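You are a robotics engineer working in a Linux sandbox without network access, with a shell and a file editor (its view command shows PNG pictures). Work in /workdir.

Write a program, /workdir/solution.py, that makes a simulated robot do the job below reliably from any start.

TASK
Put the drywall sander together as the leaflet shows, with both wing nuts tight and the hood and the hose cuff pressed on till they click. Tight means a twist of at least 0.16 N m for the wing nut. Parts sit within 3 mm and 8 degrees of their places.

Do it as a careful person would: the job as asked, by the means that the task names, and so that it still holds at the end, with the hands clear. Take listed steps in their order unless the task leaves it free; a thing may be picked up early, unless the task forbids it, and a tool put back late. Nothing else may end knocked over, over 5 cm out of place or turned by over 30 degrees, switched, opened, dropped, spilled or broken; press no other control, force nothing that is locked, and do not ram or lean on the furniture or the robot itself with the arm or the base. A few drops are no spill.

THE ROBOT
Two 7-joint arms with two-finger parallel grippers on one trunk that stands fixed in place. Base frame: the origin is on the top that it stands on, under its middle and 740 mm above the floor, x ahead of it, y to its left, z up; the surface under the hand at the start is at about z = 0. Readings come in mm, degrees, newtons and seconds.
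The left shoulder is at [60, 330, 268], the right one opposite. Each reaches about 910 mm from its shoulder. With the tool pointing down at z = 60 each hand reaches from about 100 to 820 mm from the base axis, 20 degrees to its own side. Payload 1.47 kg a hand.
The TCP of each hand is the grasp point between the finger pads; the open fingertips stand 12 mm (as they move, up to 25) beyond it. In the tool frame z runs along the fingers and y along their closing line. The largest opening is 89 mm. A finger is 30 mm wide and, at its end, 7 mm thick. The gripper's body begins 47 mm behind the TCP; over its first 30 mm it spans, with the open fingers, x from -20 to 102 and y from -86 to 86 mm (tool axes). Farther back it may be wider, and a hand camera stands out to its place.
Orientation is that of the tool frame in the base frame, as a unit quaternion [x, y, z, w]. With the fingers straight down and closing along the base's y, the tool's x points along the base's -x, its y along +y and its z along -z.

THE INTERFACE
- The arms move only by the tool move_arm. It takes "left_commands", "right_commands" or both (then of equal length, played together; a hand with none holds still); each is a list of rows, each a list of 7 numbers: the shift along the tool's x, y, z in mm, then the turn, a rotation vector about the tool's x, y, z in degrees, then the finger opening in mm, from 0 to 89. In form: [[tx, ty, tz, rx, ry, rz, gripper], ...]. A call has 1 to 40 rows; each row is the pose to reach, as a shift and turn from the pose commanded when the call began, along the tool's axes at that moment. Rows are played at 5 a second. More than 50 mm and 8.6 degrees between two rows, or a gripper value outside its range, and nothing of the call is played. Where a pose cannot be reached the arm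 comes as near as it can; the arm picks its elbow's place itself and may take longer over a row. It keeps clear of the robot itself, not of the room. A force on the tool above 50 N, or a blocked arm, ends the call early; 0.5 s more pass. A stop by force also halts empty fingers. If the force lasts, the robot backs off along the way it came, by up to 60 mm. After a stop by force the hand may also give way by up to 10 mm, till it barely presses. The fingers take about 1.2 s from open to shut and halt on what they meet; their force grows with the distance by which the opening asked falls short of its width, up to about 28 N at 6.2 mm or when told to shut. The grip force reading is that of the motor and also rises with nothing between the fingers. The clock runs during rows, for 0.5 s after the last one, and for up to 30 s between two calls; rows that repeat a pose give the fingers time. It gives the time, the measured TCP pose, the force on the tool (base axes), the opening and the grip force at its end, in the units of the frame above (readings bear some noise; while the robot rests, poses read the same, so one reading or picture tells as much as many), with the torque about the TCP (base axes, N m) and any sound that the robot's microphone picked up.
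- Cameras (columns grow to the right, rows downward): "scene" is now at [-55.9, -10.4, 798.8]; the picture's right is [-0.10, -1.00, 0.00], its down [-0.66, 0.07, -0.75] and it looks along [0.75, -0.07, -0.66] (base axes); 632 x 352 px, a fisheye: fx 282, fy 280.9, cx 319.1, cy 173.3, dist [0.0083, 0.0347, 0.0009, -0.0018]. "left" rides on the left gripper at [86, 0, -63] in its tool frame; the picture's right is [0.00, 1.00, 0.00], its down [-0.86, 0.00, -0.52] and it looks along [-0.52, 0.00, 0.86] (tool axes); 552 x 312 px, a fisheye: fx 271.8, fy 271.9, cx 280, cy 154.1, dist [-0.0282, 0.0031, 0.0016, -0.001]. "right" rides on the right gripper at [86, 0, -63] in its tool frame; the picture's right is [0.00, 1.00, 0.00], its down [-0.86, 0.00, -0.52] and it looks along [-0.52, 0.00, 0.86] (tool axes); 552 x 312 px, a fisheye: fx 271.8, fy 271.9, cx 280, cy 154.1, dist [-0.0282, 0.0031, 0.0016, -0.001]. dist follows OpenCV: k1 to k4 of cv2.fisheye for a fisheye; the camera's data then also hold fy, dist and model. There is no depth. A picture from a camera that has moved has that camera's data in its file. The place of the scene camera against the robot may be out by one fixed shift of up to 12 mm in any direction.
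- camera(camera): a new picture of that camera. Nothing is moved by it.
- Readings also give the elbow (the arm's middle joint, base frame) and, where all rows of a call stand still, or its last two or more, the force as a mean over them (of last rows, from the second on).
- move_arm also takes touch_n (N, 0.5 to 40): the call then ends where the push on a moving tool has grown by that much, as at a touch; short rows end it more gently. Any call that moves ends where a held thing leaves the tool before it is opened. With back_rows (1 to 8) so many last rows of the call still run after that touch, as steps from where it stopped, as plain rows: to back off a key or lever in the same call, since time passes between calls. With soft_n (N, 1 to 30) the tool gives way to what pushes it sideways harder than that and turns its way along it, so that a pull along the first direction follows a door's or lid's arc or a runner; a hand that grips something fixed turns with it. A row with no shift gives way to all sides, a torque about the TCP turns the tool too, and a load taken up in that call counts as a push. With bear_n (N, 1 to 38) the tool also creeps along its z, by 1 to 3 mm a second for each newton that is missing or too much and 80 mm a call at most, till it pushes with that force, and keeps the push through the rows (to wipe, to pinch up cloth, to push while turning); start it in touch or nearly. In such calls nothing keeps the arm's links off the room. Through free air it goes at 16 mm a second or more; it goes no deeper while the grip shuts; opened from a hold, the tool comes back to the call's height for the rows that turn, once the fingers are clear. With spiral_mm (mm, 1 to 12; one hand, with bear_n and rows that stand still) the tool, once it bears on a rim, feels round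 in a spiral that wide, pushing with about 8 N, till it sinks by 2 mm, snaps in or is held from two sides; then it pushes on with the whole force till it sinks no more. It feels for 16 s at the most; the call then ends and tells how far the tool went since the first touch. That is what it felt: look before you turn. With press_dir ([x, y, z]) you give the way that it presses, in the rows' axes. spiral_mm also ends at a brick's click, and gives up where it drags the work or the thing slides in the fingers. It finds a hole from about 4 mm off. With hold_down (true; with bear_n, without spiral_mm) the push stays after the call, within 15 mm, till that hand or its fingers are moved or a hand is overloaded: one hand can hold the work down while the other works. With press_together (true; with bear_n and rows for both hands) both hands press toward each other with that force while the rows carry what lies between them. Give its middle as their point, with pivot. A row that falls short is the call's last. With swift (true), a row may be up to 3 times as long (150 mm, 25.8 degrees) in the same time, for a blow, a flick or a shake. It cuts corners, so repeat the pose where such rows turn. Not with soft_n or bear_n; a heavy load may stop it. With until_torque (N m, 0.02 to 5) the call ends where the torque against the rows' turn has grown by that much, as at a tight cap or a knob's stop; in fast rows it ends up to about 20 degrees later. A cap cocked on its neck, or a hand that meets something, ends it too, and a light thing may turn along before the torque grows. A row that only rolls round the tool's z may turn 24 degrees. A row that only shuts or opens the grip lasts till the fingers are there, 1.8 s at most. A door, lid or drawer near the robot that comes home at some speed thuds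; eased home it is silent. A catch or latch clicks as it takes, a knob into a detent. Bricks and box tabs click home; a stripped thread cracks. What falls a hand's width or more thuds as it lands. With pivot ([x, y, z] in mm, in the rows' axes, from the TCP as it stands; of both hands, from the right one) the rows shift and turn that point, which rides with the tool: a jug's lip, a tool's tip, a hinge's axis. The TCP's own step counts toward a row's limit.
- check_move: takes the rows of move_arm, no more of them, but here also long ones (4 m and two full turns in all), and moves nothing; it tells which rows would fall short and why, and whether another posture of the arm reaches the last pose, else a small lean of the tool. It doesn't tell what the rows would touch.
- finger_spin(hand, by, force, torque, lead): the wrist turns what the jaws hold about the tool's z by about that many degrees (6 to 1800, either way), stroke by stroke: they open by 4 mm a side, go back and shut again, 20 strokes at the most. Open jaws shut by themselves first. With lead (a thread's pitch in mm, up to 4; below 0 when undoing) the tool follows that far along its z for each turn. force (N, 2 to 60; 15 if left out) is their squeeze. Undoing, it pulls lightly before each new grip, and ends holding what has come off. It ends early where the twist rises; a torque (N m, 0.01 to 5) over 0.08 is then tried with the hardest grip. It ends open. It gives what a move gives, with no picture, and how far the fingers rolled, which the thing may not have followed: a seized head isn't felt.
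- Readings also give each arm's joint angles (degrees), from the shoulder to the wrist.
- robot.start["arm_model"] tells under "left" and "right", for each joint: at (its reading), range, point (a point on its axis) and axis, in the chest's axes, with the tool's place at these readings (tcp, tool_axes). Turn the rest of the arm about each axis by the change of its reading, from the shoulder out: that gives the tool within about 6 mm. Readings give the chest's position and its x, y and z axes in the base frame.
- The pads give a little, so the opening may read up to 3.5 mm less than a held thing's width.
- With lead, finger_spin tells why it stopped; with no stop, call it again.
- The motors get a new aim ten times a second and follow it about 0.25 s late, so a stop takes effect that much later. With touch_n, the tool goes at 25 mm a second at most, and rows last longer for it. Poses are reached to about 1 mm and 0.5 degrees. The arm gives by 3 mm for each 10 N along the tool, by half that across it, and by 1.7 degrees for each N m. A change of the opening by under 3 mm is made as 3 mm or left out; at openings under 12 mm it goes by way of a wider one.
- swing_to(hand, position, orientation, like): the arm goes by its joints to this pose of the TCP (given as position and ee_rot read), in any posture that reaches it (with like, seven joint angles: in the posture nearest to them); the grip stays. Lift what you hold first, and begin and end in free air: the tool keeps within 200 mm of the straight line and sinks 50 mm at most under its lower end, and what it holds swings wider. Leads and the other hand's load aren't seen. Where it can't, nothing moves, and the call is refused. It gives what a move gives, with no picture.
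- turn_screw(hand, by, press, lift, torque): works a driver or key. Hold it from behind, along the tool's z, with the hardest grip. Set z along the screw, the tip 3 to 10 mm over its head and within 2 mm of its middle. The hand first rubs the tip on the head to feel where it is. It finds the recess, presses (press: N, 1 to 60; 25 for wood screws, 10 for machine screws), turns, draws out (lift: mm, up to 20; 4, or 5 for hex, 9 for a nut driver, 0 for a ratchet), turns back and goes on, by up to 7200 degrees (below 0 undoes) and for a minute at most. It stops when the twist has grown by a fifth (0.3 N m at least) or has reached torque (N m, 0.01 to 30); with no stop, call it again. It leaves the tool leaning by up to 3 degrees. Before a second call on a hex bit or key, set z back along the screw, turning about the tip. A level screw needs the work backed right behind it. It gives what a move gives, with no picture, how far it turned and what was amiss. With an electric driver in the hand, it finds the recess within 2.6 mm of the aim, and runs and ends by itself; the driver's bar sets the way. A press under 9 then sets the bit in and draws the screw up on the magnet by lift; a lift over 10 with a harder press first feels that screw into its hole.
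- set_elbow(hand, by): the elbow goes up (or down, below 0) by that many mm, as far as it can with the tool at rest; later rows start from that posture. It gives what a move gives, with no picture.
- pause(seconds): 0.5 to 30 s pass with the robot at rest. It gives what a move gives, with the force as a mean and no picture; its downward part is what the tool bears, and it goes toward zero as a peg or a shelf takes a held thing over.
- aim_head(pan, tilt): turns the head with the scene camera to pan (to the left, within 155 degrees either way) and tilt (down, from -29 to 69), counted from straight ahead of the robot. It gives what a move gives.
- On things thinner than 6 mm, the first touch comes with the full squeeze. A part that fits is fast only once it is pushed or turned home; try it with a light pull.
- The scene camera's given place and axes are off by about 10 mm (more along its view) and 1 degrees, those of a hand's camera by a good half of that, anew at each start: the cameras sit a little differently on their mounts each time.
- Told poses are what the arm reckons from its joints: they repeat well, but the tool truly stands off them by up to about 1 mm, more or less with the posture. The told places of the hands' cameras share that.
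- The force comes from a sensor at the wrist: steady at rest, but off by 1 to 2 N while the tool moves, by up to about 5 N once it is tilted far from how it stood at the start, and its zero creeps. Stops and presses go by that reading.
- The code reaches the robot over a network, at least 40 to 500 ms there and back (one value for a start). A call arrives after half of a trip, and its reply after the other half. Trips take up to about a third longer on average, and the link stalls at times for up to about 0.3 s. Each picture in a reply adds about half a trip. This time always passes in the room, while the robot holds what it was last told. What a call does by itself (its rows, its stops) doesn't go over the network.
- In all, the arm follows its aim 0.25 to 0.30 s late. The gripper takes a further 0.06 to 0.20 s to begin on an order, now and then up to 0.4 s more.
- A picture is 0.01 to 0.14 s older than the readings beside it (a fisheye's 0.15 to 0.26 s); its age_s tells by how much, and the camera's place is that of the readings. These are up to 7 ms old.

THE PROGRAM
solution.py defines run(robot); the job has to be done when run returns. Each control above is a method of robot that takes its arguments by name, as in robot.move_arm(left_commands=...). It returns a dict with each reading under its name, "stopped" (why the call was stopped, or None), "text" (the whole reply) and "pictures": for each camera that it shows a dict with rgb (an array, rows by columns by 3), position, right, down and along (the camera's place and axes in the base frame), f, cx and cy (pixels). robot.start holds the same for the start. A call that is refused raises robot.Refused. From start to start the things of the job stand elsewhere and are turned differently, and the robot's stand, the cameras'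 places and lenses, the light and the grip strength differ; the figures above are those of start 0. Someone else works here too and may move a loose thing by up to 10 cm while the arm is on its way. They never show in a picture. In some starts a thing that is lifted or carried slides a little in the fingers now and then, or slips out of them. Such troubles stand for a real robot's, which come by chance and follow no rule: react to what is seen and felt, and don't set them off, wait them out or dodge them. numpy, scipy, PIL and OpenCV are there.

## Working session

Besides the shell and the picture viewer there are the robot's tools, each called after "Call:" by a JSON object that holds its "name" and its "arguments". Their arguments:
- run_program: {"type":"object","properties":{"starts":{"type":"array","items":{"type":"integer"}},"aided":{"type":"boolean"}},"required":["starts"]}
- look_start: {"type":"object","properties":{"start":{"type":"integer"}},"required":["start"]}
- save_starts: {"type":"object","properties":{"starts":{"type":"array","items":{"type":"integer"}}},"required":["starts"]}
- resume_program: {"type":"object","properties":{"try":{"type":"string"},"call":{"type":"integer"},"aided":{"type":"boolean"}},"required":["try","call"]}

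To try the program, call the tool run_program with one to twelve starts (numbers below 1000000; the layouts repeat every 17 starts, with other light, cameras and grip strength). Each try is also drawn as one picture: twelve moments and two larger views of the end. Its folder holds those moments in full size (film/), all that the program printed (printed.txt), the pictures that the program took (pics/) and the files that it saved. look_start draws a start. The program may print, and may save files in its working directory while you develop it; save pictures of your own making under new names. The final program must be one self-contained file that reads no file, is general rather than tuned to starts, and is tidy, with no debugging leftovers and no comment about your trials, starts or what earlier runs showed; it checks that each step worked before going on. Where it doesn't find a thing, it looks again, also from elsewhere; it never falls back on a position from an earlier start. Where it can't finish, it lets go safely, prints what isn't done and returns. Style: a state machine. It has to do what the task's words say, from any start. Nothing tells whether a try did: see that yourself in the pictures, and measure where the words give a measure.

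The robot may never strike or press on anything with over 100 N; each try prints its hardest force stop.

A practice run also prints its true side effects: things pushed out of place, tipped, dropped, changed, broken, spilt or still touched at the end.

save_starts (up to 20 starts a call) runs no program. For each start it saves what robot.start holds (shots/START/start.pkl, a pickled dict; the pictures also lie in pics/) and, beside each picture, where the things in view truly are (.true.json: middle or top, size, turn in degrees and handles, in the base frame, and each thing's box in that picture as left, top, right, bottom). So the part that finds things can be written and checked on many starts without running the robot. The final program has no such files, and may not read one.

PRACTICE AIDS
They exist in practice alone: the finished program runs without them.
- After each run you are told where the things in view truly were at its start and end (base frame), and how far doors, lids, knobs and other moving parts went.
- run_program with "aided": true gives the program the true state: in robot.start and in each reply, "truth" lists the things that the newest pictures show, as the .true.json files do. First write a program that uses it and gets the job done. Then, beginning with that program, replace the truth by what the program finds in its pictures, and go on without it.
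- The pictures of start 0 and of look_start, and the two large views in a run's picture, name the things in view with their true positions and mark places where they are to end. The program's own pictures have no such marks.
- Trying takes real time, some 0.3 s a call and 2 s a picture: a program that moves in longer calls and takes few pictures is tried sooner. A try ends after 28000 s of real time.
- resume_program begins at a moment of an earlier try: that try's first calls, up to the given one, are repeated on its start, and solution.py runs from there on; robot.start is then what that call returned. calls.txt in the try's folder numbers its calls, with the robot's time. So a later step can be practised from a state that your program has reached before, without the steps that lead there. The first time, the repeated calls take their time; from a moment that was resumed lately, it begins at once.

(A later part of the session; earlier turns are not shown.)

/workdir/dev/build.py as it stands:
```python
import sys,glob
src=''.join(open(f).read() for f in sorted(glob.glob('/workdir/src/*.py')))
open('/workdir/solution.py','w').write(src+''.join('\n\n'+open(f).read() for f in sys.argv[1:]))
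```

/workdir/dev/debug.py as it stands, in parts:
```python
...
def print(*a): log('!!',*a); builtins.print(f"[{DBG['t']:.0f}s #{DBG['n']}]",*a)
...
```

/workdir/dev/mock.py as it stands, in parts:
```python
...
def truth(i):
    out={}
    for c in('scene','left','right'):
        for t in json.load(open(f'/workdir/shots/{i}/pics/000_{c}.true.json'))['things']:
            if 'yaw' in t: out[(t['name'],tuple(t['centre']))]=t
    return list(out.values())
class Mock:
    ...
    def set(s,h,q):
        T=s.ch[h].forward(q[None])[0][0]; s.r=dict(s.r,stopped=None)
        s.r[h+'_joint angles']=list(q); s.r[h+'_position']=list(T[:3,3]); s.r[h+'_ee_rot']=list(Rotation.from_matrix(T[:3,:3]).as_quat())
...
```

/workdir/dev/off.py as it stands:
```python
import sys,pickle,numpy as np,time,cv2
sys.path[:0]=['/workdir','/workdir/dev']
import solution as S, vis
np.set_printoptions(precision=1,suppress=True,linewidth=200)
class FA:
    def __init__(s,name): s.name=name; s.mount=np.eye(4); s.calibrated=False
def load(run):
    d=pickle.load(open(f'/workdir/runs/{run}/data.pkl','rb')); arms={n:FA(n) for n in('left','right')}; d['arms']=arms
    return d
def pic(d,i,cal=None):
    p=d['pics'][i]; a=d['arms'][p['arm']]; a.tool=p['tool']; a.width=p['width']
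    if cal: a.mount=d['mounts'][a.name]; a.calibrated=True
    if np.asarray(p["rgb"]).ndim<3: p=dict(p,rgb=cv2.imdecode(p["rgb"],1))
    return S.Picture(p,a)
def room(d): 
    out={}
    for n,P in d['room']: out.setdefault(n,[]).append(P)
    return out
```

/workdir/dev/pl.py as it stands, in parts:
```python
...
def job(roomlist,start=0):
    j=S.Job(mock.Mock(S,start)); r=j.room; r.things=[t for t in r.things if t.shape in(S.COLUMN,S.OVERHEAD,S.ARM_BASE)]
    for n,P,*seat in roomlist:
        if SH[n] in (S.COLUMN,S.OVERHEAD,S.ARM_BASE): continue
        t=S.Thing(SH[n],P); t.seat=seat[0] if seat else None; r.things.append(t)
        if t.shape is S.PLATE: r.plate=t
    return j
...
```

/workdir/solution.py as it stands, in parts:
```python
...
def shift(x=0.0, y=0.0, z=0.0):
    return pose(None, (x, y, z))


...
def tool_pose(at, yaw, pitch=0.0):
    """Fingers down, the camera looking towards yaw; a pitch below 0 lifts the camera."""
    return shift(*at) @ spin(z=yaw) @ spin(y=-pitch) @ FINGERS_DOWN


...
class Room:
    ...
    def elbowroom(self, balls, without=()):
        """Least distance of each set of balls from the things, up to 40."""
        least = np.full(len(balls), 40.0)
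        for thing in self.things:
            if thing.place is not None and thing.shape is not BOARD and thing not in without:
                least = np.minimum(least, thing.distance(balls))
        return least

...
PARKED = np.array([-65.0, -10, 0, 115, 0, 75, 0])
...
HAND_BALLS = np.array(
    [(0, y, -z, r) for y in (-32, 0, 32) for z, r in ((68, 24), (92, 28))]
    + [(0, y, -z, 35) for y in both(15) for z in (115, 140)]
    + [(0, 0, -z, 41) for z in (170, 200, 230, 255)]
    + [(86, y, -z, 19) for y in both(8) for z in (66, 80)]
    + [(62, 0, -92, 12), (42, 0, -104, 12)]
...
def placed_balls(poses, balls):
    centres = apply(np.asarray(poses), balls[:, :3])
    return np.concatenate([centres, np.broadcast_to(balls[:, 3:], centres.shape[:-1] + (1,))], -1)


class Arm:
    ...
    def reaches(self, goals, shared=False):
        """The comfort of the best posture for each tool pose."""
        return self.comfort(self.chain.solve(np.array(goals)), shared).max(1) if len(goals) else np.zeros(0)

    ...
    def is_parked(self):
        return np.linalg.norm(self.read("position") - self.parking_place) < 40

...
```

```bash
cd /workdir && grep -v "lower\|weigh" runs/046_start7/log.txt | cut -c1-200 | sed -n '20,175p'
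```

```text
[158s c23 #96]    blocked: the right arm has no posture for that pose [ 18.5 -23.3 -22.  164.   -8.9  50.2  15.7] [ 234.9 -369.7  110.5] [ 13.8 -11.6   0. ] -130
[164s c23 #102] measured r clamp bar [ 270.7 -328.5   11.1] yaw 79.9 tilt 0 err [-0.3 -1.5  0.1] true yaw -100.0 tilt 0 match 0.95
[164s c23 #102] plan l seats 4 w 26/42 lean 0 tool [ 0.   0.  27.4] room 2.5 0s
[186s c24 #115] measured l clamp bar [ 271.3 -328.    11.1] yaw 80.0 tilt 0 err [ 0.3 -1.   0.1] true yaw -100.0 tilt 0 match 0.96
[186s c24 #115] plan l seats 4 w 26/42 lean 0 tool [ 0.   0.  27.4] room 2.5 0s
[186s c24 #115] PICK
[193s c25 #121] plate l plate [ 223.1 -103.6   17. ] yaw 91.4 tilt 0 err [ 1.1 -0.6 -0. ] true yaw -89.0 tilt 0 match 0.63
[195s c25 #122]     grip 42 -> 42.0 z 208.4 208.1 F [ 0.1 -0.1  0.1]
[198s c25 #125]   confirm 1.00 [ 0.6  0.4 -0.1]
[202s c25 #126]     feel [ 271.  -327.8   33.7] - goal [ 271.2 -328.1   33.5] F [0.1 0.1 0.3]
[204s c25 #127]     grip 16 -> 26.0 z 33.7 33.6 F [-0.1  0.   0.2]
[205s c25 #128]   take width 26.0
[205s c25 #128] FIT
[213s c25 #133]   ledge -0.1
[220s c25 #136]   inserted, depth 17.7
[223s c25 #138] plan r seats 2 w 26/42 lean 0 tool [ 0.   0.  27.4] room 2.5 0s
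[241s c25 #150] measured r clamp bar [ 297.6 -400.6   11.1] yaw 96.6 tilt 0 err [-0.4 -1.6  0.1] true yaw -83.0 tilt 0 match 0.97
[241s c26 #150] plan r seats 2 w 26/42 lean 0 tool [ 0.   0.  27.4] room 2.5 0s
[241s c26 #150] PICK
[250s c26 #159] plate r plate [ 222.3 -104.8   17. ] yaw 91.3 tilt 0 err [ 0.3 -1.8  0. ] true yaw -89.0 tilt 0 match 0.54
[253s c26 #160]     grip 42 -> 42.0 z 207.4 207.4 F [-0.3  0.2  0. ]
[258s c26 #163]   confirm 0.98 [ 0.5 -0.1 -0.1]
[262s c26 #164]     feel [ 298.  -400.7   33.4] - goal [ 297.6 -400.7   33.4] F [-0.2  0.   0.3]
[264s c26 #165]     grip 16 -> 26.0 z 33.4 33.5 F [-0.2 -0.3  0.5]
[265s c26 #166]   take width 26.0
[265s c26 #166] FIT
[276s c26 #171]   ledge +3.5
[283s c26 #174]   inserted, depth 19.9
[287s c33 #176] plan r places 2 w 21/37 lean 18 tool [-22.1   8.1  10.5] [ 296.9 -313.4   13.7] tilt 91 room 2.5 7s
[295s c33 #177]    blocked: the right arm has no posture for that pose [ 26.8 -11.6  38.2 143.4  10.   46.2  56.4] [ 149.  -462.9  100.4] [ 10.8 -12.3   0. ] -139
[304s c34 #183] measured r wing nut [ 195.1 -425.7   13.7] yaw 133.7 tilt 89 err [ 0.1 -1.7  0.7] true yaw -50.0 tilt 90 match 0.86
[304s c42 #183] plan r places 3 w 21/37 lean 18 tool [-18.4 -13.   10.5] [ 335.4 -386.5   13.5] tilt 89 room 2.5 8s
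[304s c42 #183] PICK
[316s c42 #184]     grip 37 -> 37.2 z 170.9 170.8 F [-0.3  0.  -0.1]
[319s c42 #187]   confirm 0.67 [-0.9  1.  -0. ]
[324s c42 #188]     feel [ 191.  -420.6   34.4] touch goal [ 190.8 -419.9   28.3] F [-0.4 -0.4  0.5]
[326s c42 #190]     grip 11 -> 20.4 z 35.3 35.5 F [0.1 0.5 1.1]
[327s c42 #191]   take width 20.4
[327s c42 #191] RESTAGE
[340s c43 #198]    blocked: the right arm has no posture for that pose [-18.3  -9.4   2.4 152.5   5.4  54.3  13.7] [ 280.8 -362.2  100.5] [ -9.  -13.6   0. ] 146
[340s c43 #198]    blocked: the right arm has no posture for that pose [-18.3  -9.4   2.4 152.5   5.4  54.3  13.7] [ 294.9 -347.4  100.5] [-13.1  -9.7   0. ] 126
[340s c43 #198]    blocked: the right arm has no posture for that pose [-18.3  -9.4   2.4 152.5   5.4  54.3  13.7] [ 272.6 -380.9  100.5] [ -3.8 -15.9   0. ] 166
[346s c44 #204] measured r wing nut [ 324.5 -398.    13.5] yaw 114.2 tilt 93 err [-0.5 -2.   0.5] true yaw -57.0 tilt 90 match 0.84
[346s c58 #204] plan r places 1 w 21/37 lean 12 tool [-21.5  -2.1  10.4] [ 266.1 -489.1   13.5] tilt 90 room 0.8 15s
[346s c58 #204] PICK
[363s c58 #205]     grip 37 -> 37.2 z 113.5 113.4 F [-0.5  0.1 -0.3]
[366s c58 #208]   confirm 0.75 [-0.4  1.  -0. ]
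[370s c58 #209]     feel [ 326.  -402.2   34. ] touch goal [ 326.  -401.9   27.8] F [-0.4  0.   0.5]
[373s c58 #211]     grip 11 -> 20.7 z 34.9 34.9 F [-0.2 -0.2  0. ]
[374s c58 #212]   take width 20.7
[374s c58 #212] RESTAGE
[401s c60 #234] Traceback (most recent call last):
  File "solution.py", line 2170, in run
  File "solution.py", line 2360, in <lambda>
    old=getattr(cls,name); setattr(cls,name,lambda s,*a,**k:f(old,s,*a,**k))
                                                            ~^^^^^^^^^^^^^^
  File "solution.py", line 2455, in _
    return old(s)
  File "solution.py", line 2207, in measure
    self.eyes.measure(self.arm, self.part)
    ~~~~~~~~~~~~~~~~~^^^^^^^^^^^^^^^^^^^^^
  File "solution.py", line 2360, in <lambda>
    old=getattr(cls,name); setattr(cls,name,lambda s,*a,**k:f(old,s,*a,**k))
                                                            ~^^^^^^^^^^^^^^
  File "solution.py", line 2388, in _
    def _(old,s,arm,part): old(s,arm,part); log('measured',arm.name[0],desc(part),'match',DBG['match'])
                           ~~~^^^^^^^^^^^^
  File "solution.py", line 1788, in measure
    return self.review(arm, pictures, part)
           ~~~~~~~~~~~^^^^^^^^^^^^^^^^^^^^^
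  File "solution.py", line 1804, in review
    self.seek(arm, part.middle)
    ~~~~~~~~~^^^^^^^^^^^^^^^^^^
  File "solution.py", line 2360, in <lambda>
    old=getattr(cls,name); setattr(cls,name,lambda s,*a,**k:f(old,s,*a,**k))
                                                            ~^^^^^^^^^^^^^^
  File "solution.py", line 2397, in _
    miss=[p for p in s.room.loose() if p.place is None]; old(s,arm,near); log('SEEK',near,[desc(p) for p in miss])
                                                         ~~~^^^^^^^^^^^^
  File "solution.py", line 1837, in seek
    self.find_missing(Mosaic(pictures))
    ~~~~~~~~~~~~~~~~~^^^^^^^^^^^^^^^^^^
  File "solution.py", line 1750, in find_missing
    part.place = mosaic.find(part.shape, self.room, self.hiding(but=part if on_plate else None))
                 ~~~~~~~~~~~^^^^^^^^^^^^^^^^^^^^^^^^^^^^^^^^^^^^^^^^^^^^^^^^^^^^^^^^^^^^^^^^^^^^
  File "solution.py", line 700, in find
    sighting = locate(shape, near, 15 + np.clip(size - shape.half.min(), 0, 90), ground, looks)
  File "solution.py", line 2386, in locate
    r=_loc(*a,**k); DBG['match']=round(float(r.match),2); return r
  File "solution.py", line 610, in locate
    best = max((refine(shape, place, looks, leeway(shape, place)) for place in places), key=lambda s: s.match)
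  File "solution.py", line 610, in <genexpr>
    best = max((refine(shape, place, looks, leeway(shape, place)) for place in places), key=lambda s: s.match)
                ~~~~~~^^^^^^^^^^^^^^^^^^^^^^^^^^^^^^^^^^^^^^^^^^^
  File "solution.py", line 2383, in refine
    r=_ref(*a,**k); DBG['ref']=r; return r
  File "solution.py", line 551, in refine
    offset, clean, visible = edge_search(picture, mask or shape.mask, view, pixels, normals, reach)
                             ~~~~~~~~~~~^^^^^^^^^^^^^^^^^^^^^^^^^^^^^^^^^^^^^^^^^^^^^^^^^^^^^^^^^^^
  File "solution.py", line 509, in edge_search
    total = np.c_[np.zeros(len(pixels)), np.cumsum(profile(picture.masks[mask], steps), 1)]
                                                   ~~~~~~~^^^^^^^^^^^^^^^^^^^^^^^^^^^^
  File "solution.py", line 506, in profile
    return sample(image, pixels[:, None] + steps[..., None] * normals[:, None])
  File "solution.py", line 343, in sample
    return cv2.remap(image, pixels[..., 0], pixels[..., 1], cv2.INTER_LINEAR, borderValue=0)
           ~~~~~~~~~^^^^^^^^^^^^^^^^^^^^^^^^^^^^^^^^^^^^^^^^^^^^^^^^^^^^^^^^^^^^^^^^^^^^^^^^
cv2.error: OpenCV(4.12.0) /io/opencv/modules/imgproc/src/imgwarp.cpp:1703: error: (-215:Assertion failed) !_map1.empty() in function 'remap'


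[401s c60 #234] !! BUG error("OpenCV(4.12.0) /io/opencv/modules/imgproc/src/imgwarp.cpp:1703: error: (-215:Assertion failed) !_map1.empty() in function 'remap'\n")
[401s c60 #234] !! measure: OpenCV(4.12.0) /io/opencv/modules/imgproc/src/imgwarp.cpp:1703: error: (-215:Assertion failed) !_map1.empty() in function 'remap'

[401s c60 #234] RECOVER
[401s c61 #234] plan none wing nut 1s
[413s c62 #243] measured r wing nut [ 127.6 -470.2    9.8] yaw 26.3 tilt 89 err [-1.4 -1.2  0.8] true yaw -173.0 tilt 82 match 0.88
[413s c73 #243] plan r places 3 w 31/47 lean 24 tool [-20.    2.7   8.6] [ 325.4 -385.6   15.7] tilt 89 room 0.8 11s
[413s c73 #243] PICK
[426s c73 #244]     grip 47 -> 47.3 z 163.9 163.8 F [-0.4  0.   0. ]
[430s c73 #247]   confirm 0.47 [ 2.5 -0.5 -0. ]
[434s c73 #248]     feel [ 121.  -471.2   31.4] touch goal [ 120.9 -471.4   21.4] F [-0.5  0.  -0.4]
[434s c73 #248]   take width 47.3
[434s c73 #248] !! pick: the fingers met something on their way to the wing nut
[434s c73 #248] RECOVER
[436s c329 #249] plan r places 3 w 21/37 lean 12 tool [-21.3   2.5  10.4] [ 327.8 -384.9   13.5] tilt 90 room 0.8 256s
[468s c329 #250]    blocked: the right arm has no posture for that pose [-15.5 -48.9 -34.3 167.5 -31.9  83.5  -5.2] [ 211.8 -462.1  100.2] [ -5.  -15.6   0. ] 162
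[468s c329 #250]    blocked: the right arm has no posture for that pose [-15.5 -48.9 -34.3 167.5 -31.9  83.5  -5.2] [ 209.1 -482.4  100.2] [  0.7 -16.3   0. ] -178
[468s c329 #250]    blocked: the right arm has no posture for that pose [-15.5 -48.9 -34.3 167.5 -31.9  83.5  -5.2] [ 236.4 -430.3  100.2] [-13.8  -8.7   0. ] 122
[468s c329 #250]    blocked: the right arm has no posture for that pose [-15.5 -48.9 -34.3 167.5 -31.9  83.5  -5.2] [ 213.4 -502.3  100.2] [  6.2 -15.1   0. ] -158
[468s c329 #250]    blocked: the right arm has no posture for that pose [-15.5 -48.9 -34.3 167.5 -31.9  83.5  -5.2] [ 255.3 -422.5  100.2] [-16.   -3.5   0. ] 102
[473s c330 #253]    blocked: the left arm has no posture for that pose [ 18.2 -33.  -65.6 113.  -30.   83.3 104.3] [ 254.  -422.8  100.2] [-15.9  -3.9   0. ] 104
[489s c332 #265] measured l wing nut [ 268.6 -479.8   13.4] yaw -166.3 tilt 91 err [ 0.6 -1.8  0.4] true yaw 10.0 tilt 90 match 0.81
[489s c360 #265] plan r places 3 w 21/37 lean 12 tool [-21.    2.1  10.5] [ 321.7 -335.3   13.5] tilt 90 room 2.5 28s
[489s c360 #265] PICK
[527s c360 #268]     grip 37 -> 36.7 z 305.3 305.2 F [-0.4  0.  -0.2]
[530s c360 #271]   confirm 0.76 [-1.6 -0.7 -0. ]
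[535s c361 #272]     feel [ 272.7 -478.4   33.4] touch goal [ 272.6 -478.7   27.3] F [-0.3 -0.3  0.3]
[537s c361 #274]     grip 11 -> 20.7 z 34.4 34.3 F [-0.4 -0.3  0. ]
[539s c361 #275]   take width 20.7
[539s c361 #275] RESTAGE
[564s c362 #292] measured r wing nut [ 325.7 -345.8   13.5] yaw -179.7 tilt 93 err [-0.3 -1.8  0.5] true yaw 10.0 tilt 90 match 0.84
[564s c379 #292] plan r places 3 w 21/37 lean 12 tool [-21.5  -1.8  10.4] [ 322.1 -420.1   13.5] tilt 90 room 2.5 17s
[564s c379 #292] PICK
[584s c379 #293]     grip 37 -> 36.7 z 112.9 112.9 F [-0.4 -0.4 -0.5]
[588s c379 #296]   confirm 0.81 [-1.  -0.3 -0. ]
[593s c379 #297]     feel [ 330.3 -346.2   34.3] touch goal [ 329.9 -346.    27.8] F [-0.6 -0.5  0.7]
[596s c379 #299]     grip 11 -> 20.7 z 35.2 35.2 F [-0.6 -0.4 -0.2]
[597s c379 #300]   take width 20.7
[597s c379 #300] RESTAGE
[619s c381 #317] measured r wing nut [ 332.6 -423.4   13.4] yaw 93.8 tilt 91 err [-0.4 -1.4  0.4] true yaw -90.0 tilt 90 match 0.81
[619s c383 #317] plan r places 1 w 38/45 lean 0 tool [-16.5   5.   21.7] [ 297.8 -319.8    9.3] tilt 26 room 2.5 2s
[619s c383 #317] PICK
[624s c383 #318]     grip 45 -> 44.9 z 113.4 113.4 F [-0.5 -0.2 -0.7]
[629s c383 #321]   confirm 0.81 [-0.8 -0.4 -0. ]
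[634s c383 #322]     feel [ 344.4 -423.2   29.7] touch goal [ 344.1 -423.4   23.7] F [-0.5  0.   0.2]
[637s c383 #324]     grip 28 -> 37.2 z 30.7 30.6 F [ 0.  -0.2 -0.3]
```

```bash
cd /workdir && cat dev/top.py | head -40; python3 - <<'EOF'
import sys; sys.path[:0]=['/workdir','/workdir/dev']
import mock, numpy as np
for i in range(17):
    T=mock.truth(i); p=[t for t in T if t['name']=='sander plate']
    if not p: print(i,'no plate'); continue
    p=p[0]; c=np.array(p['centre'][:2]); u=np.array([np.cos(np.radians(p['yaw'])),np.sin(np.radians(p['yaw']))])
    print(i,c,p['yaw'],'studs',(c+120*u).round(),(c-120*u).round(),len(T),[(t['name'].split()[1][:4],t['centre'][:2],t['yaw']) for t in T if 'board' in t['name'] or 'leaflet' in t['name']])
EOF
grep -v "lower\|weigh\|blocked\|  grip\|feel" runs/046_start7/log.txt | cut -c1-170 | sed -n '/\[637s/,$p' | tail -n +1 | grep -v "confirm\|take width" | head -130; grep -h "^\[.*mount" runs/04[1-6]*/log.txt | cut -c1-100 | awk '{$1="";$2="";$3="";print}' | sort | head -80
```

```text
from pl import *
def topview(room,c,half=90,sc=2.2,tools=(),name=''):
    ch=S.Chart((c[0],c[1],0),(half,half),sc); im=np.full(ch.shape+(3,),90,np.uint8)
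    col={S.BOARD:(120,170,200),S.RIM:(40,80,140),S.NUT:(230,230,230),S.CUFF:(0,0,0),S.RING:(0,0,220),S.BAR:(220,80,0),S.HOOD:(220,80,0),S.GRID:(255,255,255)}
    for t in sorted(room.things,key=lambda t:t.shape not in(S.BOARD,)):
        if t.place is None or t.shape is S.OVERHEAD: continue
        im[ch.shadow(t.shape.solids,t.place)>0]=col.get(t.shape,(150,150,150))
    for T,o in tools:
        for s in S.finger_solids(o)[::3]:
            cv2.polylines(im,[cv2.convexHull(ch.cells(S.apply(T,s.corners)).astype(np.int32))],True,(0,255,0))
    im=np.ascontiguousarray(im.transpose(1,0,2)[::-1,::-1]); cv2.putText(im,name,(3,14),0,.5,(0,255,255),1); return im
if __name__=='__main__':
    ims=[]
    for run in sys.argv[1:]:
        d=load(run); j=job(d['room'])
        n=min(j.room.all(S.NUT),key=lambda n:n.middle[2]); print(run,n.middle,n.place[:3,2],n.place[2,:3])
        ims.append(topview(j.room,n.middle,name=run))
    vis.sheet(ims,3)
0 [397. 150.] -70.0 studs [438.  37.] [356. 263.] 12 [('hood', [361.0, 472.0], -92.0), ('part', [360.0, -185.0], -90.0), ('leaf', [608.0, 202.0], -88.0)]
1 [276.  95.] -132.0 studs [196.   6.] [356. 184.] 12 [('hood', [313.0, 387.0], -85.0), ('leaf', [569.0, 93.0], -87.0), ('part', [308.0, -229.0], -89.0)]
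2 [271. 117.] -170.0 studs [153.  96.] [389. 138.] 13 [('leaf', [582.0, 30.0], -89.0), ('hood', [313.0, 358.0], -86.0), ('part', [306.0, -270.0], -86.0)]
3 [292. 183.] 69.0 studs [335. 295.] [249.  71.] 12 [('leaf', [515.0, 114.0], -85.0), ('hood', [260.0, 475.0], -90.0), ('part', [256.0, -150.0], -87.0)]
4 [253. 145.] -160.0 studs [140. 104.] [366. 186.] 13 [('leaf', [571.0, 105.0], -92.0), ('part', [310.0, -135.0], -90.0), ('hood', [319.0, 468.0], -87.0)]
5 [385. 167.] -58.0 studs [449.  65.] [321. 269.] 13 [('leaf', [618.0, 161.0], -92.0), ('hood', [367.0, 507.0], -85.0), ('part', [363.0, -145.0], -90.0)]
6 [ 255. -156.] 126.0 studs [184. -59.] [ 326. -253.] 11 [('leaf', [566.0, 7.0], -91.0), ('hood', [313.0, 172.0], -96.0)]
7 [ 222. -103.] -89.0 studs [ 224. -223.] [220.  17.] 10 [('leaf', [515.0, -96.0], -89.0)]
8 [233.  83.] -166.0 studs [117.  54.] [349. 112.] 13 [('leaf', [515.0, 48.0], -91.0), ('part', [261.0, -250.0], -84.0), ('hood', [266.0, 342.0], -88.0)]
9 [260.  81.] -110.0 studs [219. -32.] [301. 194.] 12 [('leaf', [621.0, 91.0], -89.0), ('part', [372.0, -215.0], -89.0), ('hood', [372.0, 472.0], -87.0)]
10 [277. 172.] -142.0 studs [182.  98.] [372. 246.] 12 [('hood', [321.0, 514.0], -87.0), ('leaf', [584.0, 133.0], -90.0), ('part', [310.0, -135.0], -90.0)]
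11 [261. 135.] -108.0 studs [224.  21.] [298. 249.] 13 [('leaf', [508.0, 193.0], -90.0), ('hood', [261.0, 466.0], -92.0), ('part', [243.0, -164.0], -86.0)]
12 [295.  55.] -26.0 studs [403.   2.] [187. 108.] 12 [('leaf', [623.0, -36.0], -90.0), ('part', [349.0, -309.0], -101.0), ('hood', [366.0, 355.0], -86.0)]
13 [278. 184.] 123.0 studs [213. 285.] [343.  83.] 12 [('leaf', [528.0, 140.0], -91.0), ('hood', [270.0, 481.0], -87.0), ('part', [269.0, -133.0], -87.0)]
14 [237. 104.] -100.0 studs [216. -14.] [258. 222.] 14 [('leaf', [505.0, 84.0], -89.0), ('hood', [268.0, 449.0], -95.0), ('part', [264.0, -187.0], -87.0)]
15 [245. 148.] -30.0 studs [349.  88.] [141. 208.] 12 [('hood', [320.0, 473.0], -94.0), ('part', [296.0, -174.0], -99.0), ('leaf', [571.0, 163.0], -90.0)]
16 [221. 121.] 68.0 studs [266. 232.] [176.  10.] 13 [('leaf', [505.0, 78.0], -87.0), ('hood', [267.0, 443.0], -85.0), ('part', [257.0, -191.0], -88.0)]
   mount left [ 1.2 -0.8 0.7] [0.18, -0.03, 0.09] 9
   mount left [ 1.3 -7.1 8.4] [-0.92, -0.3, 0.07] 9
   mount left [ 1.4 -7.2 8.4] [-0.97, -0.29, 0.11] 9
   mount left [ 1.5 -6.8 8.6] [-0.85, -0.36, 0.09] 9
   mount left [ 1.5 -7.2 8.4] [-0.92, -0.34, 0.03] 9
   mount left [ 1.9 0.4 -0.9] [0.54, 0.05, 0.07] 9
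   mount left [ 2. 3.3 -7. ] [0.25, -0.3, 0.14] 9
   mount left [-0.3 6.2 11. ] [0.26, -0.47, 0.33] 9
   mount left [-0.4 6.5 11.2] [0.29, -0.48, 0.33] 9
   mount left [-0.5 -2.7 0.4] [0.1, -0.34, -0.01] 9
   mount left [-0.5 6.3 11.3] [0.22, -0.47, 0.4] 9
   mount left [-0.7 6. 10.9] [0.2, -0.39, 0.35] 9
   mount left [-1.8 0.1 7.6] [-0.24, -0.64, -0.08] 9
   mount left [-1.8 0.1 7.6] [-0.27, -0.64, -0.04] 9
   mount left [-1.8 1.9 4.9] [-0.26, 0.13, -0.7] 9
   mount left [-1.9 0.2 7.6] [-0.19, -0.63, -0.09] 9
   mount left [-1.9 0.4 7.7] [-0.18, -0.63, -0.05] 9
   mount left [-2. -5. 0.9] [-0.14, -0.72, -0.57] 9
   mount left [-2.9 0.9 0.3] [0.24, -0.0, -0.06] 9
   mount left [-22.6 -7.6 -6.8] [-0.35, 4.84, -2.48] 9
   mount left [-3.1 3.4 8.6] [-0.35, 0.02, 0.12] 9
   mount left [-3.2 6.8 7.1] [0.41, -0.52, -0.32] 9
   mount left [-3.3 0.2 2.5] [-0.18, -0.25, 0.28] 9
   mount left [-3.3 3.4 8.4] [-0.37, 0.06, 0.15] 9
   mount left [-3.4 -1.4 2. ] [-0.29, -0.43, -0.35] 9
   mount left [-3.4 3.3 8.3] [-0.45, 0.11, 0.22] 9
   mount left [-3.5 3.6 8.1] [-0.36, 0.12, 0.19] 9
   mount left [-4.8 3.4 13.3] [-0.07, -0.09, -0.28] 9
   mount left [-5.2 0.1 12.5] [-0.36, -0.84, -0.47] 9
   mount left [-9.4 2.8 12.4] [-0.29, -0.4, -0.43] 9
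   mount left [1.6 3.6 5.4] [0.18, -0.16, -0.18] 9
   mount left [1.7 0.2 0.4] [0.22, -0.08, 0.39] 9
   mount left [1.8 3.6 5.2] [0.18, -0.16, -0.18] 9
   mount left [1.9 3.1 5.4] [0.09, -0.19, -0.22] 9
   mount left [1.9 3.3 5.6] [0.14, -0.22, -0.22] 9
   mount left [2. 3.3 5.6] [0.16, -0.23, -0.27] 9
   mount right [ 1.4 -2.4 -1. ] [-0.72, -0.92, 0.09] 9
   mount right [ 1.5 -2.4 -1. ] [-0.71, -0.92, 0.13] 9
   mount right [ 1.5 -2.9 -1.2] [-0.78, -0.9, 0.05] 9
   mount right [ 1.7 -2.6 -1.1] [-0.73, -0.96, 0.16] 9
   mount right [ 2.3 2.3 -4.4] [-0.57, -0.18, 0.03] 9
   mount right [ 3.1 0.5 -10.4] [-0.19, -0.26, 0.15] 9
   mount right [ 3.1 4.2 -8.3] [-0.52, 0.66, 0.18] 9
   mount right [ 3.6 -5. 5.2] [-0.4, -0.13, 0.5] 9
   mount right [ 3.8 -5.4 5.2] [-0.47, -0.15, 0.47] 9
   mount right [ 4.5 2.1 -3.8] [0.52, -0.9, 0.4] 9
   mount right [ 5.8 -3.3 -4.3] [-0.72, -1.18, -0.38] 9
   mount right [ 6.1 -2.8 -4. ] [-0.65, -1.28, -0.33] 9
   mount right [ 6.1 -3.2 -4.2] [-0.71, -1.28, -0.36] 9
   mount right [ 6.3 -3.2 -4.1] [-0.72, -1.32, -0.31] 9
   mount right [-0.1 0.9 6.3] [-0.14, -0.55, 0.25] 9
   mount right [-1.7 1. 5.4] [-0.49, 0.25, 0.18] 9
   mount right [-1.7 1.1 14.6] [-0.31, 0.02, 0.18] 9
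   mount right [-1.8 0.4 6. ] [-0.12, 0.01, -0.51] 9
   mount right [-1.9 1.3 14.4] [-0.23, 0.08, 0.09] 9
   mount right [-1.9 1.3 14.5] [-0.24, 0.04, 0.2] 9
   mount right [-2.1 1.2 14.7] [-0.24, 0.06, 0.11] 9
   mount right [-2.8 -0.1 6.1] [-0.56, -0.44, 0.02] 9
   mount right [-2.8 0.1 6.7] [-0.5, -0.47, 0.04] 9
   mount right [-2.9 -0.4 6.3] [-0.58, -0.43, -0.03] 9
   mount right [-3. -0.1 6.4] [-0.54, -0.41, 0.01] 9
   mount right [-3.1 -0.3 6.4] [-0.55, -0.4, 0.01] 9
   mount right [-3.9 -5. 4.3] [0.24, 0.11, -0.17] 9
   mount right [-4. -2.2 1.5] [0.29, 0.1, 0.63] 9
   mount right [-4.2 1.8 0.7] [-0.42, 0.13, 0.1] 9
   mount right [-4.7 0.9 -0.2] [-0.58, 0.3, -0.06] 9
   mount right [-4.8 1.2 -0.3] [-0.56, 0.36, -0.01] 9
   mount right [-5.3 1.2 -0.2] [-0.53, 0.45, -0.12] 9
   mount right [-7.6 10.3 1.7] [-0.41, -0.49, 0.22] 9
   mount right [0.1 0.6 8.5] [-0.61, -0.01, 0.24] 9
   mount right [0.8 5.3 3.2] [0.67, -0.24, 0.37] 9
   mount right [2.8 3.9 2.1] [0.18, -0.29, -0.64] 9
```

```bash
cd /workdir && grep -v "lower\|weigh\|blocked\|  grip\|feel\|confirm\|take width\|check:" runs/046_start7/log.txt | cut -c1-160 | awk -F'[[s]' '$2+0>=637' | head -110; head -12 runs/045_start13/log.txt | cut -c1-200; ls runs/046_start30/pics | head -24
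```

```text
[638s c383 #325] RESTAGE
[676s c386 #350] measured r wing nut [ 299.2 -320.5   16.5] yaw -105.1 tilt 0 err [ 0.2 -1.5 -0.5] true yaw 75.0 tilt 0 match 0.82
[676s c386 #350] plan l seats 15 w 3/19 lean 0 tool [ 0.  0. 39.] room 2.5 1s
[696s c388 #361] measured l wing nut [ 300.9 -319.2   16.5] yaw 75.0 tilt 0 err [ 1.9 -0.2 -0.5] true yaw 75.0 tilt 0 match 0.69
[696s c389 #361] plan l seats 15 w 3/19 lean 0 tool [ 0.  0. 39.] room 2.5 1s
[696s c389 #361] PICK
[709s c389 #373] plate l plate [ 223.  -104.3   17. ] yaw 91.6 tilt 0 err [ 1.  -0.3  0. ] true yaw -89.0 tilt 0 match 0.64
[725s c389 #380] !!    STOP stopped in row 3 (left hand): the held thing left the tool; the commanded pose is now the measured one
[725s c389 #380] !! pick: the wing nut slipped out of the fingers
[725s c389 #380] RECOVER
[734s c391 #388] SEEK [ 301.1 -318.6  160.5] ['hose cuff [ 210.5 -482.4   36. ] yaw -0.3 tilt 0 err [ 1.5 -0.4 -0. ] true yaw -83.0 tilt 0', 'wing nut [ 311.4 -
[786s c403 #429] surveyed; missing [] boards 2
[786s c404 #429] plan none wing nut 1s
[812s c406 #440] measured r wing nut [ 127.8 -469.8    9.4] yaw 28.8 tilt 90 err [-1.2 -0.8  0.4] true yaw -173.0 tilt 82 match 0.79
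[812s c409 #440] plan none wing nut 3s
[812s c409 #440] MAKE_ROOM
[834s c410 #448]        [ 357.1 -393.4   30.6] [-0.7 -0.5  0.2] stopped in row 17 (right hand): the force on the tool changed by as much as was asked; the comma
[838s c410 #450]        [ 396.7 -388.4   31.8] [-1.8 -0.6 -0.2] None
[841s c410 #452]   slid rim [39.7  4.7  0. ]
[883s c422 #488] surveyed; missing [] boards 2
[883s c432 #488] plan r places 3 w 21/28 lean 6 tool [-18.7  -4.7  10.5] [ 311.  -383.5   13.5] tilt 90 room 2.5 10s
[915s c434 #496] measured r wing nut [ 345.4 -300.3   13.4] yaw -60.9 tilt 92 err [-0.6 -1.3  0.4] true yaw -55.0 tilt 90 match 0.8
[915s c442 #496] plan r places 3 w 21/28 lean 2 tool [-17.6  -5.4  10.5] [ 311.  -383.5   13.5] tilt 90 room 2.5 9s
[915s c442 #496] PICK
[939s c443 #504] RESTAGE
[966s c444 #525] measured r wing nut [ 314.3 -375.4   13.5] yaw 170.5 tilt 90 err [ 0.3 -1.4  0.5] true yaw 171.0 tilt 90 match 0.79
[966s c447 #525] plan r places 3 w 38/54 lean 0 tool [-16.2   4.9  13.9] [ 295.7 -421.5    9.3] tilt 26 room 2.5 3s
[966s c447 #525] PICK
[988s c447 #534] RESTAGE
[999s c449 #540] !!    STOP stopped in row 23 (right hand): the held thing left the tool; the commanded pose is now the measured one
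[999s c449 #540]    SOUND heard: thud
[999s c449 #540] !! restage: the right arm did not arrive: stopped in row 23 (right hand): the held thing left the tool; the commanded pose is now the measured 
[999s c449 #540] RECOVER
[1006s c454 #547] SEEK [ 345.6 -418.7  160.1] ['wing nut [ 355.8 -338.9   22.3] yaw 0.4 tilt 8 err [-1.2 -0.9  5.3] true yaw 1.0 tilt 180']
[1006s c464 #547] plan r places 3 w 31/47 lean 24 tool [-19.3   8.8  13.7] [ 307.8 -404.9   13.5] tilt 87 room 2.5 10s
[1031s c466 #556] measured r wing nut [ 128.9 -470.8    7.7] yaw 33.8 tilt 93 err [-1.1 -0.8  0.7] true yaw -155.0 tilt 90 match 0.89
[1031s c514 #556] plan r places 3 w 38/54 lean 18 tool [-19.1   6.4  10. ] [ 305.2 -398.2   14.2] tilt 93 room 0.8 48s
[1031s c514 #556] PICK
[1074s c514 #563] !!    STOP stopped in row 1 (right hand): the held thing left the tool; the commanded pose is now the measured one
[1077s c514 #565] !! pick: the wing nut lies askew in the fingers
[1077s c514 #565] RECOVER
[1092s c516 #572] plan r seats 4 w 3/19 lean 8 tool [ 0.  0. 39.] room 2.5 0s
[1118s c519 #591] SEEK [ 357.7 -338.7   22.3] ['wing nut [ 301.3 -385.5   16.5] yaw 33.8 tilt 0 err [ 1.3 -1.5 -0.5] true yaw -147.0 tilt 0']
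[1118s c519 #591] measured l wing nut [ 357.7 -338.7   22.3] yaw 1.0 tilt 9 err [ 0.7 -0.7  5.3] true yaw 1.0 tilt 180 match 0.74
[1118s c520 #591] plan r seats 4 w 3/19 lean 9 tool [ 0.  0. 39.] room 2.5 0s
[1118s c520 #591] PICK
[1144s c521 #607] plate r plate [ 221.9 -105.7   17. ] yaw 91.4 tilt 0 err [-0.1 -1.7 -0. ] true yaw -89.0 tilt 0 match 0.62
[1159s c521 #614] !! pick: the fingers did not close rightly on the wing nut
[1159s c521 #614] RECOVER
[1202s c539 #648] surveyed; missing [] boards 2
[1202s c539 #648] plan r seats 4 w 3/19 lean 0 tool [ 0.  0. 39.] room 2.5 0s
[1232s c541 #660] measured r wing nut [ 299.8 -385.8   16.5] yaw 33.6 tilt 0 err [-0.2 -1.8 -0.5] true yaw -147.0 tilt 0 match 0.71
[1232s c541 #660] plan r seats 4 w 3/19 lean 0 tool [ 0.  0. 39.] room 2.5 0s
[1232s c541 #660] PICK
[1263s c543 #674] plate r plate [ 221.8 -105.8   17. ] yaw 91.4 tilt 0 err [-0.2 -1.8 -0. ] true yaw -89.0 tilt 0 match 0.74
[1280s c543 #682] FIT
[1292s c544 #687]   ledge -0.1
[1314s c544 #699]   inserted, depth 4.0
[1314s c544 #699] SCREW
[1487s c544 #774]   screwed 5.98
[1487s c544 #774]   twists [0.04, 0.03, 0.03, 0.03, 0.03, 0.04, 0.04, 0.03, 0.04, 0.04, 0.04, 0.04, 0.07, 0.17, 0.21, 0.26, 0.28, 0.34]
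[1490s c554 #776] plan r places 3 w 21/28 lean 1 tool [-17.1   5.6  10.5] [ 315.  -362.7   13.5] tilt 90 room 2.5 10s
[1508s c555 #783] measured r wing nut [ 372.2 -337.3   13.5] yaw -88.6 tilt 90 err [-0.8 -1.3  0.5] true yaw -89.0 tilt 90 match 0.81
[1508s c567 #783] plan r places 3 w 21/28 lean 0 tool [-17.1   5.3  10.5] [ 315.  -362.7   13.5] tilt 90 room 2.5 11s
[1508s c567 #783] PICK
[1535s c567 #791] RESTAGE
[1561s c568 #811] measured r wing nut [ 308.7 -371.6   13.8] yaw 9.3 tilt 96 err [-0.3 -0.6  0.8] true yaw -10.0 tilt 90 match 0.84
[1561s c596 #811] plan r places 3 w 21/37 lean 6 tool [-15.7  14.1  10.4] [ 283.9 -422.3   14.8] tilt 96 room 0.8 27s
[1561s c596 #811] PICK
[1604s c596 #819] RESTAGE
[1623s c597 #832] measured r wing nut [ 294.8 -426.5   13.5] yaw 92.6 tilt 94 err [-0.2 -1.5  0.5] true yaw 80.0 tilt 90 match 0.86
[1623s c607 #832] plan r places 3 w 21/37 lean 4 tool [-18.1   5.7  10.4] [ 328.1 -366.7   13.5] tilt 90 room 2.5 10s
[1623s c607 #832] PICK
[1654s c608 #841] RESTAGE
[1669s c609 #854] measured r wing nut [ 337.7 -367.1   13.5] yaw -109.3 tilt 90 err [-1.3 -1.1  0.5] true yaw -110.0 tilt 90 match 0.69
[1669s c635 #854] plan r places 3 w 21/37 lean 6 tool [-19.1  -3.4  10.5] [ 324.4 -327.3   13.5] tilt 90 room 2.5 26s
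[1669s c635 #854] PICK
[1712s c635 #862] RESTAGE
[1730s c636 #875] measured r wing nut [ 329.3 -319.3   13.4] yaw -54.9 tilt 92 err [-0.7 -1.3  0.4] true yaw -50.0 tilt 90 match 0.89
[1730s c659 #875] plan r places 3 w 21/37 lean 2 tool [-17.4  -5.6  10.5] [ 311.3 -383.4   13.5] tilt 90 room 2.5 23s
[1730s c659 #875] PICK
[1772s c659 #884] RESTAGE
[1793s c661 #900] measured r wing nut [ 315.4 -375.7   13.5] yaw 168.1 tilt 90 err [-0.6 -1.7  0.5] true yaw 170.0 tilt 90 match 0.81
[1793s c664 #900] plan r places 2 w 38/54 lean 0 tool [-16.2   4.7  18. ] [ 309.6 -319.2    9.3] tilt 26 room 2.5 3s
[1793s c664 #900] PICK
[1816s c664 #909] RESTAGE
[1844s c666 #929] measured r wing nut [ 307.3 -320.2   16.5] yaw -92.3 tilt 0 err [-0.7 -1.2 -0.5] true yaw -92.0 tilt 0 match 0.69
[1844s c666 #929] plan l seats 11 w 3/19 lean 0 tool [ 0.  0. 39.] room 2.5 1s
[1862s c668 #940] measured l wing nut [ 309.1 -318.8   16.5] yaw -92.1 tilt 0 err [ 1.1  0.2 -0.5] true yaw -92.0 tilt 0 match 0.68
[1862s c668 #940] plan l seats 11 w 3/19 lean 0 tool [ 0.  0. 39.] room 2.5 0s
[1862s c668 #940] PICK
[1875s c668 #952] plate l plate [ 221.2 -105.4   17. ] yaw 91.4 tilt 0 err [ 1.2 -0.4 -0. ] true yaw -89.0 tilt 0 match 0.51
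[1889s c669 #959] FIT
[1898s c669 #964]   ledge -0.4
[1906s c669 #968]   inserted, depth 4.0
[1906s c669 #968] SCREW
[2083s c669 #1043]   screwed 5.97
[2083s c669 #1043]   twists [-0.02, -0.02, -0.02, -0.02, -0.02, -0.02, -0.01, -0.02, -0.01, -0.02, -0.03, -0.02, 0.01, 0.16, 0.14, 0.23, 0.27, 0.28]
[2087s c675 #1045] plan l places 3 w 8/24 lean 18 tool [-13.    0.   37.9] [ 313.1 -373.     6. ] tilt 0 room 2.5 6s
[2106s c678 #1052] measured l dust grid [200.3 225.7  16.8] yaw 90.1 tilt 0 err [ 0.3  0.7 -0.2] true yaw -90.0 tilt 0 match 0.94
[2106s c683 #1052] plan l places 3 w 8/24 lean 18 tool [-13.1   0.   37.9] [ 313.1 -373.     6. ] tilt 0 room 2.5 6s
[2106s c683 #1052] PICK
[2123s c684 #1059] RESTAGE
[2148s c684 #1075] measured l dust grid [ 314.2 -374.3   16.6] yaw -119.7 tilt 0 err [ 1.2 -0.3 -0.4] true yaw 60.0 tilt 0 match 0.96
[2148s c684 #1075] plan r seats 2 w 8/24 lean 0 tool [ 0.   0.  33.8] room 2.5 0s
[2166s c685 #1087] measured r dust grid [ 312.3 -375.1   16.6] yaw -120.0 tilt 0 err [-0.7 -1.1 -0.4] true yaw 60.0 tilt 0 match 1.0
[2166s c685 #1087] plan r seats 2 w 8/24 lean 0 tool [ 0.   0.  33.8] room 2.5 0s
[2166s c685 #1087] PICK
[2175s c686 #1096] plate r plate [ 220.2 -107.9   17. ] yaw 92.0 tilt 0 err [ 0.2 -1.9  0. ] true yaw -88.0 tilt 0 match 0.54
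[2188s c686 #1103] FIT
[61s c4 #52] mount left [-9.4  2.8 12.4] [-0.29, -0.4, -0.43] 9
[88s c5 #71] mount right [ 4.5  2.1 -3.8] [0.52, -0.9, 0.4] 9
[88s c12 #71] surveyed; missing [] boards 2
[88s c12 #71] plan r seats 2 w 26/42 lean 0 tool [ 0.   0.  27.4] room 2.5 0s
[112s c13 #82] measured r clamp bar [ 315.  -128.8   11. ] yaw 93.3 tilt 0 err [1.  1.2 0. ] true yaw -87.0 tilt 0 match 0.98
[112s c13 #82] plan r seats 2 w 26/42 lean 0 tool [ 0.   0.  27.4] room 2.5 0s
[112s c13 #82] PICK
[125s c13 #89] plate r plate [278.4 185.1  17. ] yaw 122.9 tilt 0 err [0.4 1.1 0. ] true yaw 123.0 tilt 0 match 0.71
[127s c13 #90]     grip 42 -> 42.4 z 208.6 208.5 F [0.2 0.  0.7]
[135s c13 #97]   confirm 1.00 [-0.3 -0.1 -0. ]
[139s c13 #98]     feel [ 315.4 -128.6   34. ] - goal [ 315.  -128.8   33.4] F [-0.2 -0.2  0.3]
[141s c13 #99]     grip 16 -> 25.9 z 34.0 34.0 F [-0.1 -0.1  0.4]
000_left.json
000_left.png
000_right.json
000_right.png
000_scene.json
000_scene.png
008_right.json
008_right.png
012_right.json
012_right.png
015_right.json
015_right.png
019_right.json
019_right.png
022_right.json
022_right.png
030_left.json
030_left.png
034_left.json
034_left.png
037_left.json
037_left.png
040_left.json
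040_left.png
```

```bash
cd /workdir && python3 dev/build.py && cat > dev/t20.py <<'EOF'
from pl import *
from solution import *
# map of usable stud places for bar (by yaw) and nut, per arm
j=job([('plate',shift(300,0,0))]); room=j.room
for a in j.cell.arms: j.cell.robot.set(a.name,PARKED*1); 
j.cell.reading.update(j.cell.robot.r)
print([a.is_parked() for a in j.cell.arms],[a.parking_place for a in j.cell.arms])
room.plate.place=None
def comfort(arm,tools,n,w):
    body=room.elbowroom(placed_balls(tools,HAND_BALLS)).reshape(n,-1).min(1)
    return arm.reaches(tools).reshape(n,-1).min(1)*np.clip(body/25,0,1)
ys=range(360,-361,-30)
print('     '+' '.join(f'{y:4d}' for y in ys))
for arm in j.cell.arms:
  print(arm.name,'nut / plain down any yaw')
  for x in range(330,89,-30):
    row=[]
    for y in ys:
        yaws=range(0,360,45)
        tools=np.array([tool_pose((x,y,60),yaw) for yaw in yaws]); c=comfort(arm,tools,len(tools),0)
        nut=max(min(c[(i+k)%8] for k in range(6)) for i in range(8))
        row.append(f'{min(9,int(nut*10))}/{min(9,int(c.max()*10))}{"*" if c.min()>.2 else " "}')
    print(f'{x:4d}  '+' '.join(row))
EOF
export OMP_NUM_THREADS=1; time python3 dev/t20.py
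```

```text
[np.True_, np.True_] [array([240.9, 717.5, 305.3]), array([ 240.8, -717.8,  305.3])]
      360  330  300  270  240  210  180  150  120   90   60   30    0  -30  -60  -90 -120 -150 -180 -210 -240 -270 -300 -330 -360
left nut / plain down any yaw
 330  3/3* 3/3  3/3* 3/3* 4/4* 5/5* 6/6* 7/7* 8/8  9/9  9/9  9/9  9/9  9/9* 9/9* 9/9* 9/9* 9/9* 9/9* 9/9* 9/9* 9/9* 9/9* 2/2  0/0 
 300  1/1  0/0  1/1  1/1  2/2* 3/3* 4/4* 5/5* 7/7  8/8  9/9  9/9  9/9  9/9* 9/9* 9/9* 9/9* 9/9* 9/9* 9/9* 9/9  9/9  9/9  5/5  0/0 
 270  0/0  0/0  0/0  0/0  0/0  1/1  2/2* 3/3* 5/5  7/7  8/8  9/9  9/9  9/9* 9/9* 9/9* 9/9* 9/9* 9/9* 9/9  9/9  9/9  8/8  4/4  0/0 
 240  0/0  0/0  0/0  0/0  0/0  0/0  0/0  2/2  3/3* 5/5* 7/7* 9/9  9/9  9/9* 9/9* 9/9* 9/9* 9/9* 9/9  9/9  9/9  4/4  2/2  0/0  0/0 
 210  0/0  0/0  0/0  0/0  0/0  0/0  0/0  0/0  2/2* 4/4* 6/6* 8/8* 9/9  9/9  9/9* 9/9* 9/9* 9/9  9/9  7/7  0/0  0/0  0/0  0/0  0/0 
 180  0/0  0/0  0/0  1/1  0/0  0/0  0/0  0/0  1/1  3/3* 5/5* 5/7* 5/9  7/9  9/9* 9/9* 9/9* 9/9  9/9  0/1  0/0  0/0  0/0  0/0  0/0 
 150  0/0  0/0  0/0  0/0  0/0  0/0  0/0  0/0  0/0  2/2  4/4  3/6  1/8  0/6  0/6  8/8  9/9  9/9  9/9  0/0  0/0  0/0  0/0  0/0  0/0 
 120  0/0  0/0  0/0  0/0  0/0  1/1  0/0  0/0  0/0  1/1  1/2  0/2  0/1  0/0  0/1  1/4  4/7  8/8  3/5  0/0  0/0  0/0  0/0  0/0  0/0 
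  90  0/0  0/0  0/0  0/0  0/0  0/0  0/0  0/0  0/0  0/0  0/0  0/0  0/0  0/0  0/0  0/0  0/0  2/5  0/3  0/0  0/0  0/0  0/0  0/0  0/0 
right nut / plain down any yaw
 330  0/0  2/2  9/9* 9/9* 9/9* 9/9* 9/9* 9/9* 9/9* 9/9* 9/9* 9/9* 9/9  9/9  9/9  9/9  8/8  7/7* 6/6* 5/5* 4/4* 3/3* 3/3* 3/3  3/3*
 300  0/0  5/5  9/9  9/9  9/9  9/9* 9/9* 9/9* 9/9* 9/9* 9/9* 9/9* 9/9  9/9  9/9  8/8  7/7  5/5* 4/4* 3/3* 2/2* 1/1  1/1  0/0  1/1 
 270  0/0  4/4  8/8  9/9  9/9  9/9  9/9* 9/9* 9/9* 9/9* 9/9* 9/9* 9/9  9/9  8/8  7/7  5/5  3/3* 2/2* 1/1  0/0  0/0  0/0  0/0  0/0 
 240  0/0  0/0  2/2  4/4  9/9  9/9  9/9  9/9* 9/9* 9/9* 9/9* 9/9* 9/9  9/9  7/7* 5/5* 3/3* 2/2  0/0  0/0  0/0  0/0  0/0  0/0  0/0 
 210  0/0  0/0  0/0  0/0  0/0  7/7  9/9  9/9  9/9* 9/9* 9/9* 9/9  9/9  8/8* 6/6* 4/4* 2/2* 0/0  0/0  0/0  0/0  0/0  0/0  0/0  0/0 
 180  0/0  0/0  0/0  0/0  0/0  0/1  9/9  9/9  9/9* 9/9* 9/9* 7/9  5/9  5/7* 5/5* 3/3* 1/1  0/0  0/0  0/0  0/0  1/1  0/0  0/0  0/0 
 150  0/0  0/0  0/0  0/0  0/0  0/0  8/9  9/9  9/9  8/8  0/6  0/6  1/8  3/6  4/4  2/2  0/0  0/0  0/0  0/0  0/0  0/0  0/0  0/0  0/0 
 120  0/0  0/0  0/0  0/0  0/0  0/0  3/5  8/8  4/7  1/4  0/1  0/0  0/1  0/2  1/2  1/1  0/0  0/0  0/0  1/1  0/0  0/0  0/0  0/0  0/0 
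  90  0/0  0/0  0/0  0/0  0/0  0/0  0/3  2/5  0/0  0/0  0/0  0/0  0/0  0/0  0/0  0/0  0/0  0/0  0/0  0/0  0/0  0/0  0/0  0/0  0/0 
real	0m7.864s
user	0m7.197s
sys	0m0.600s
```

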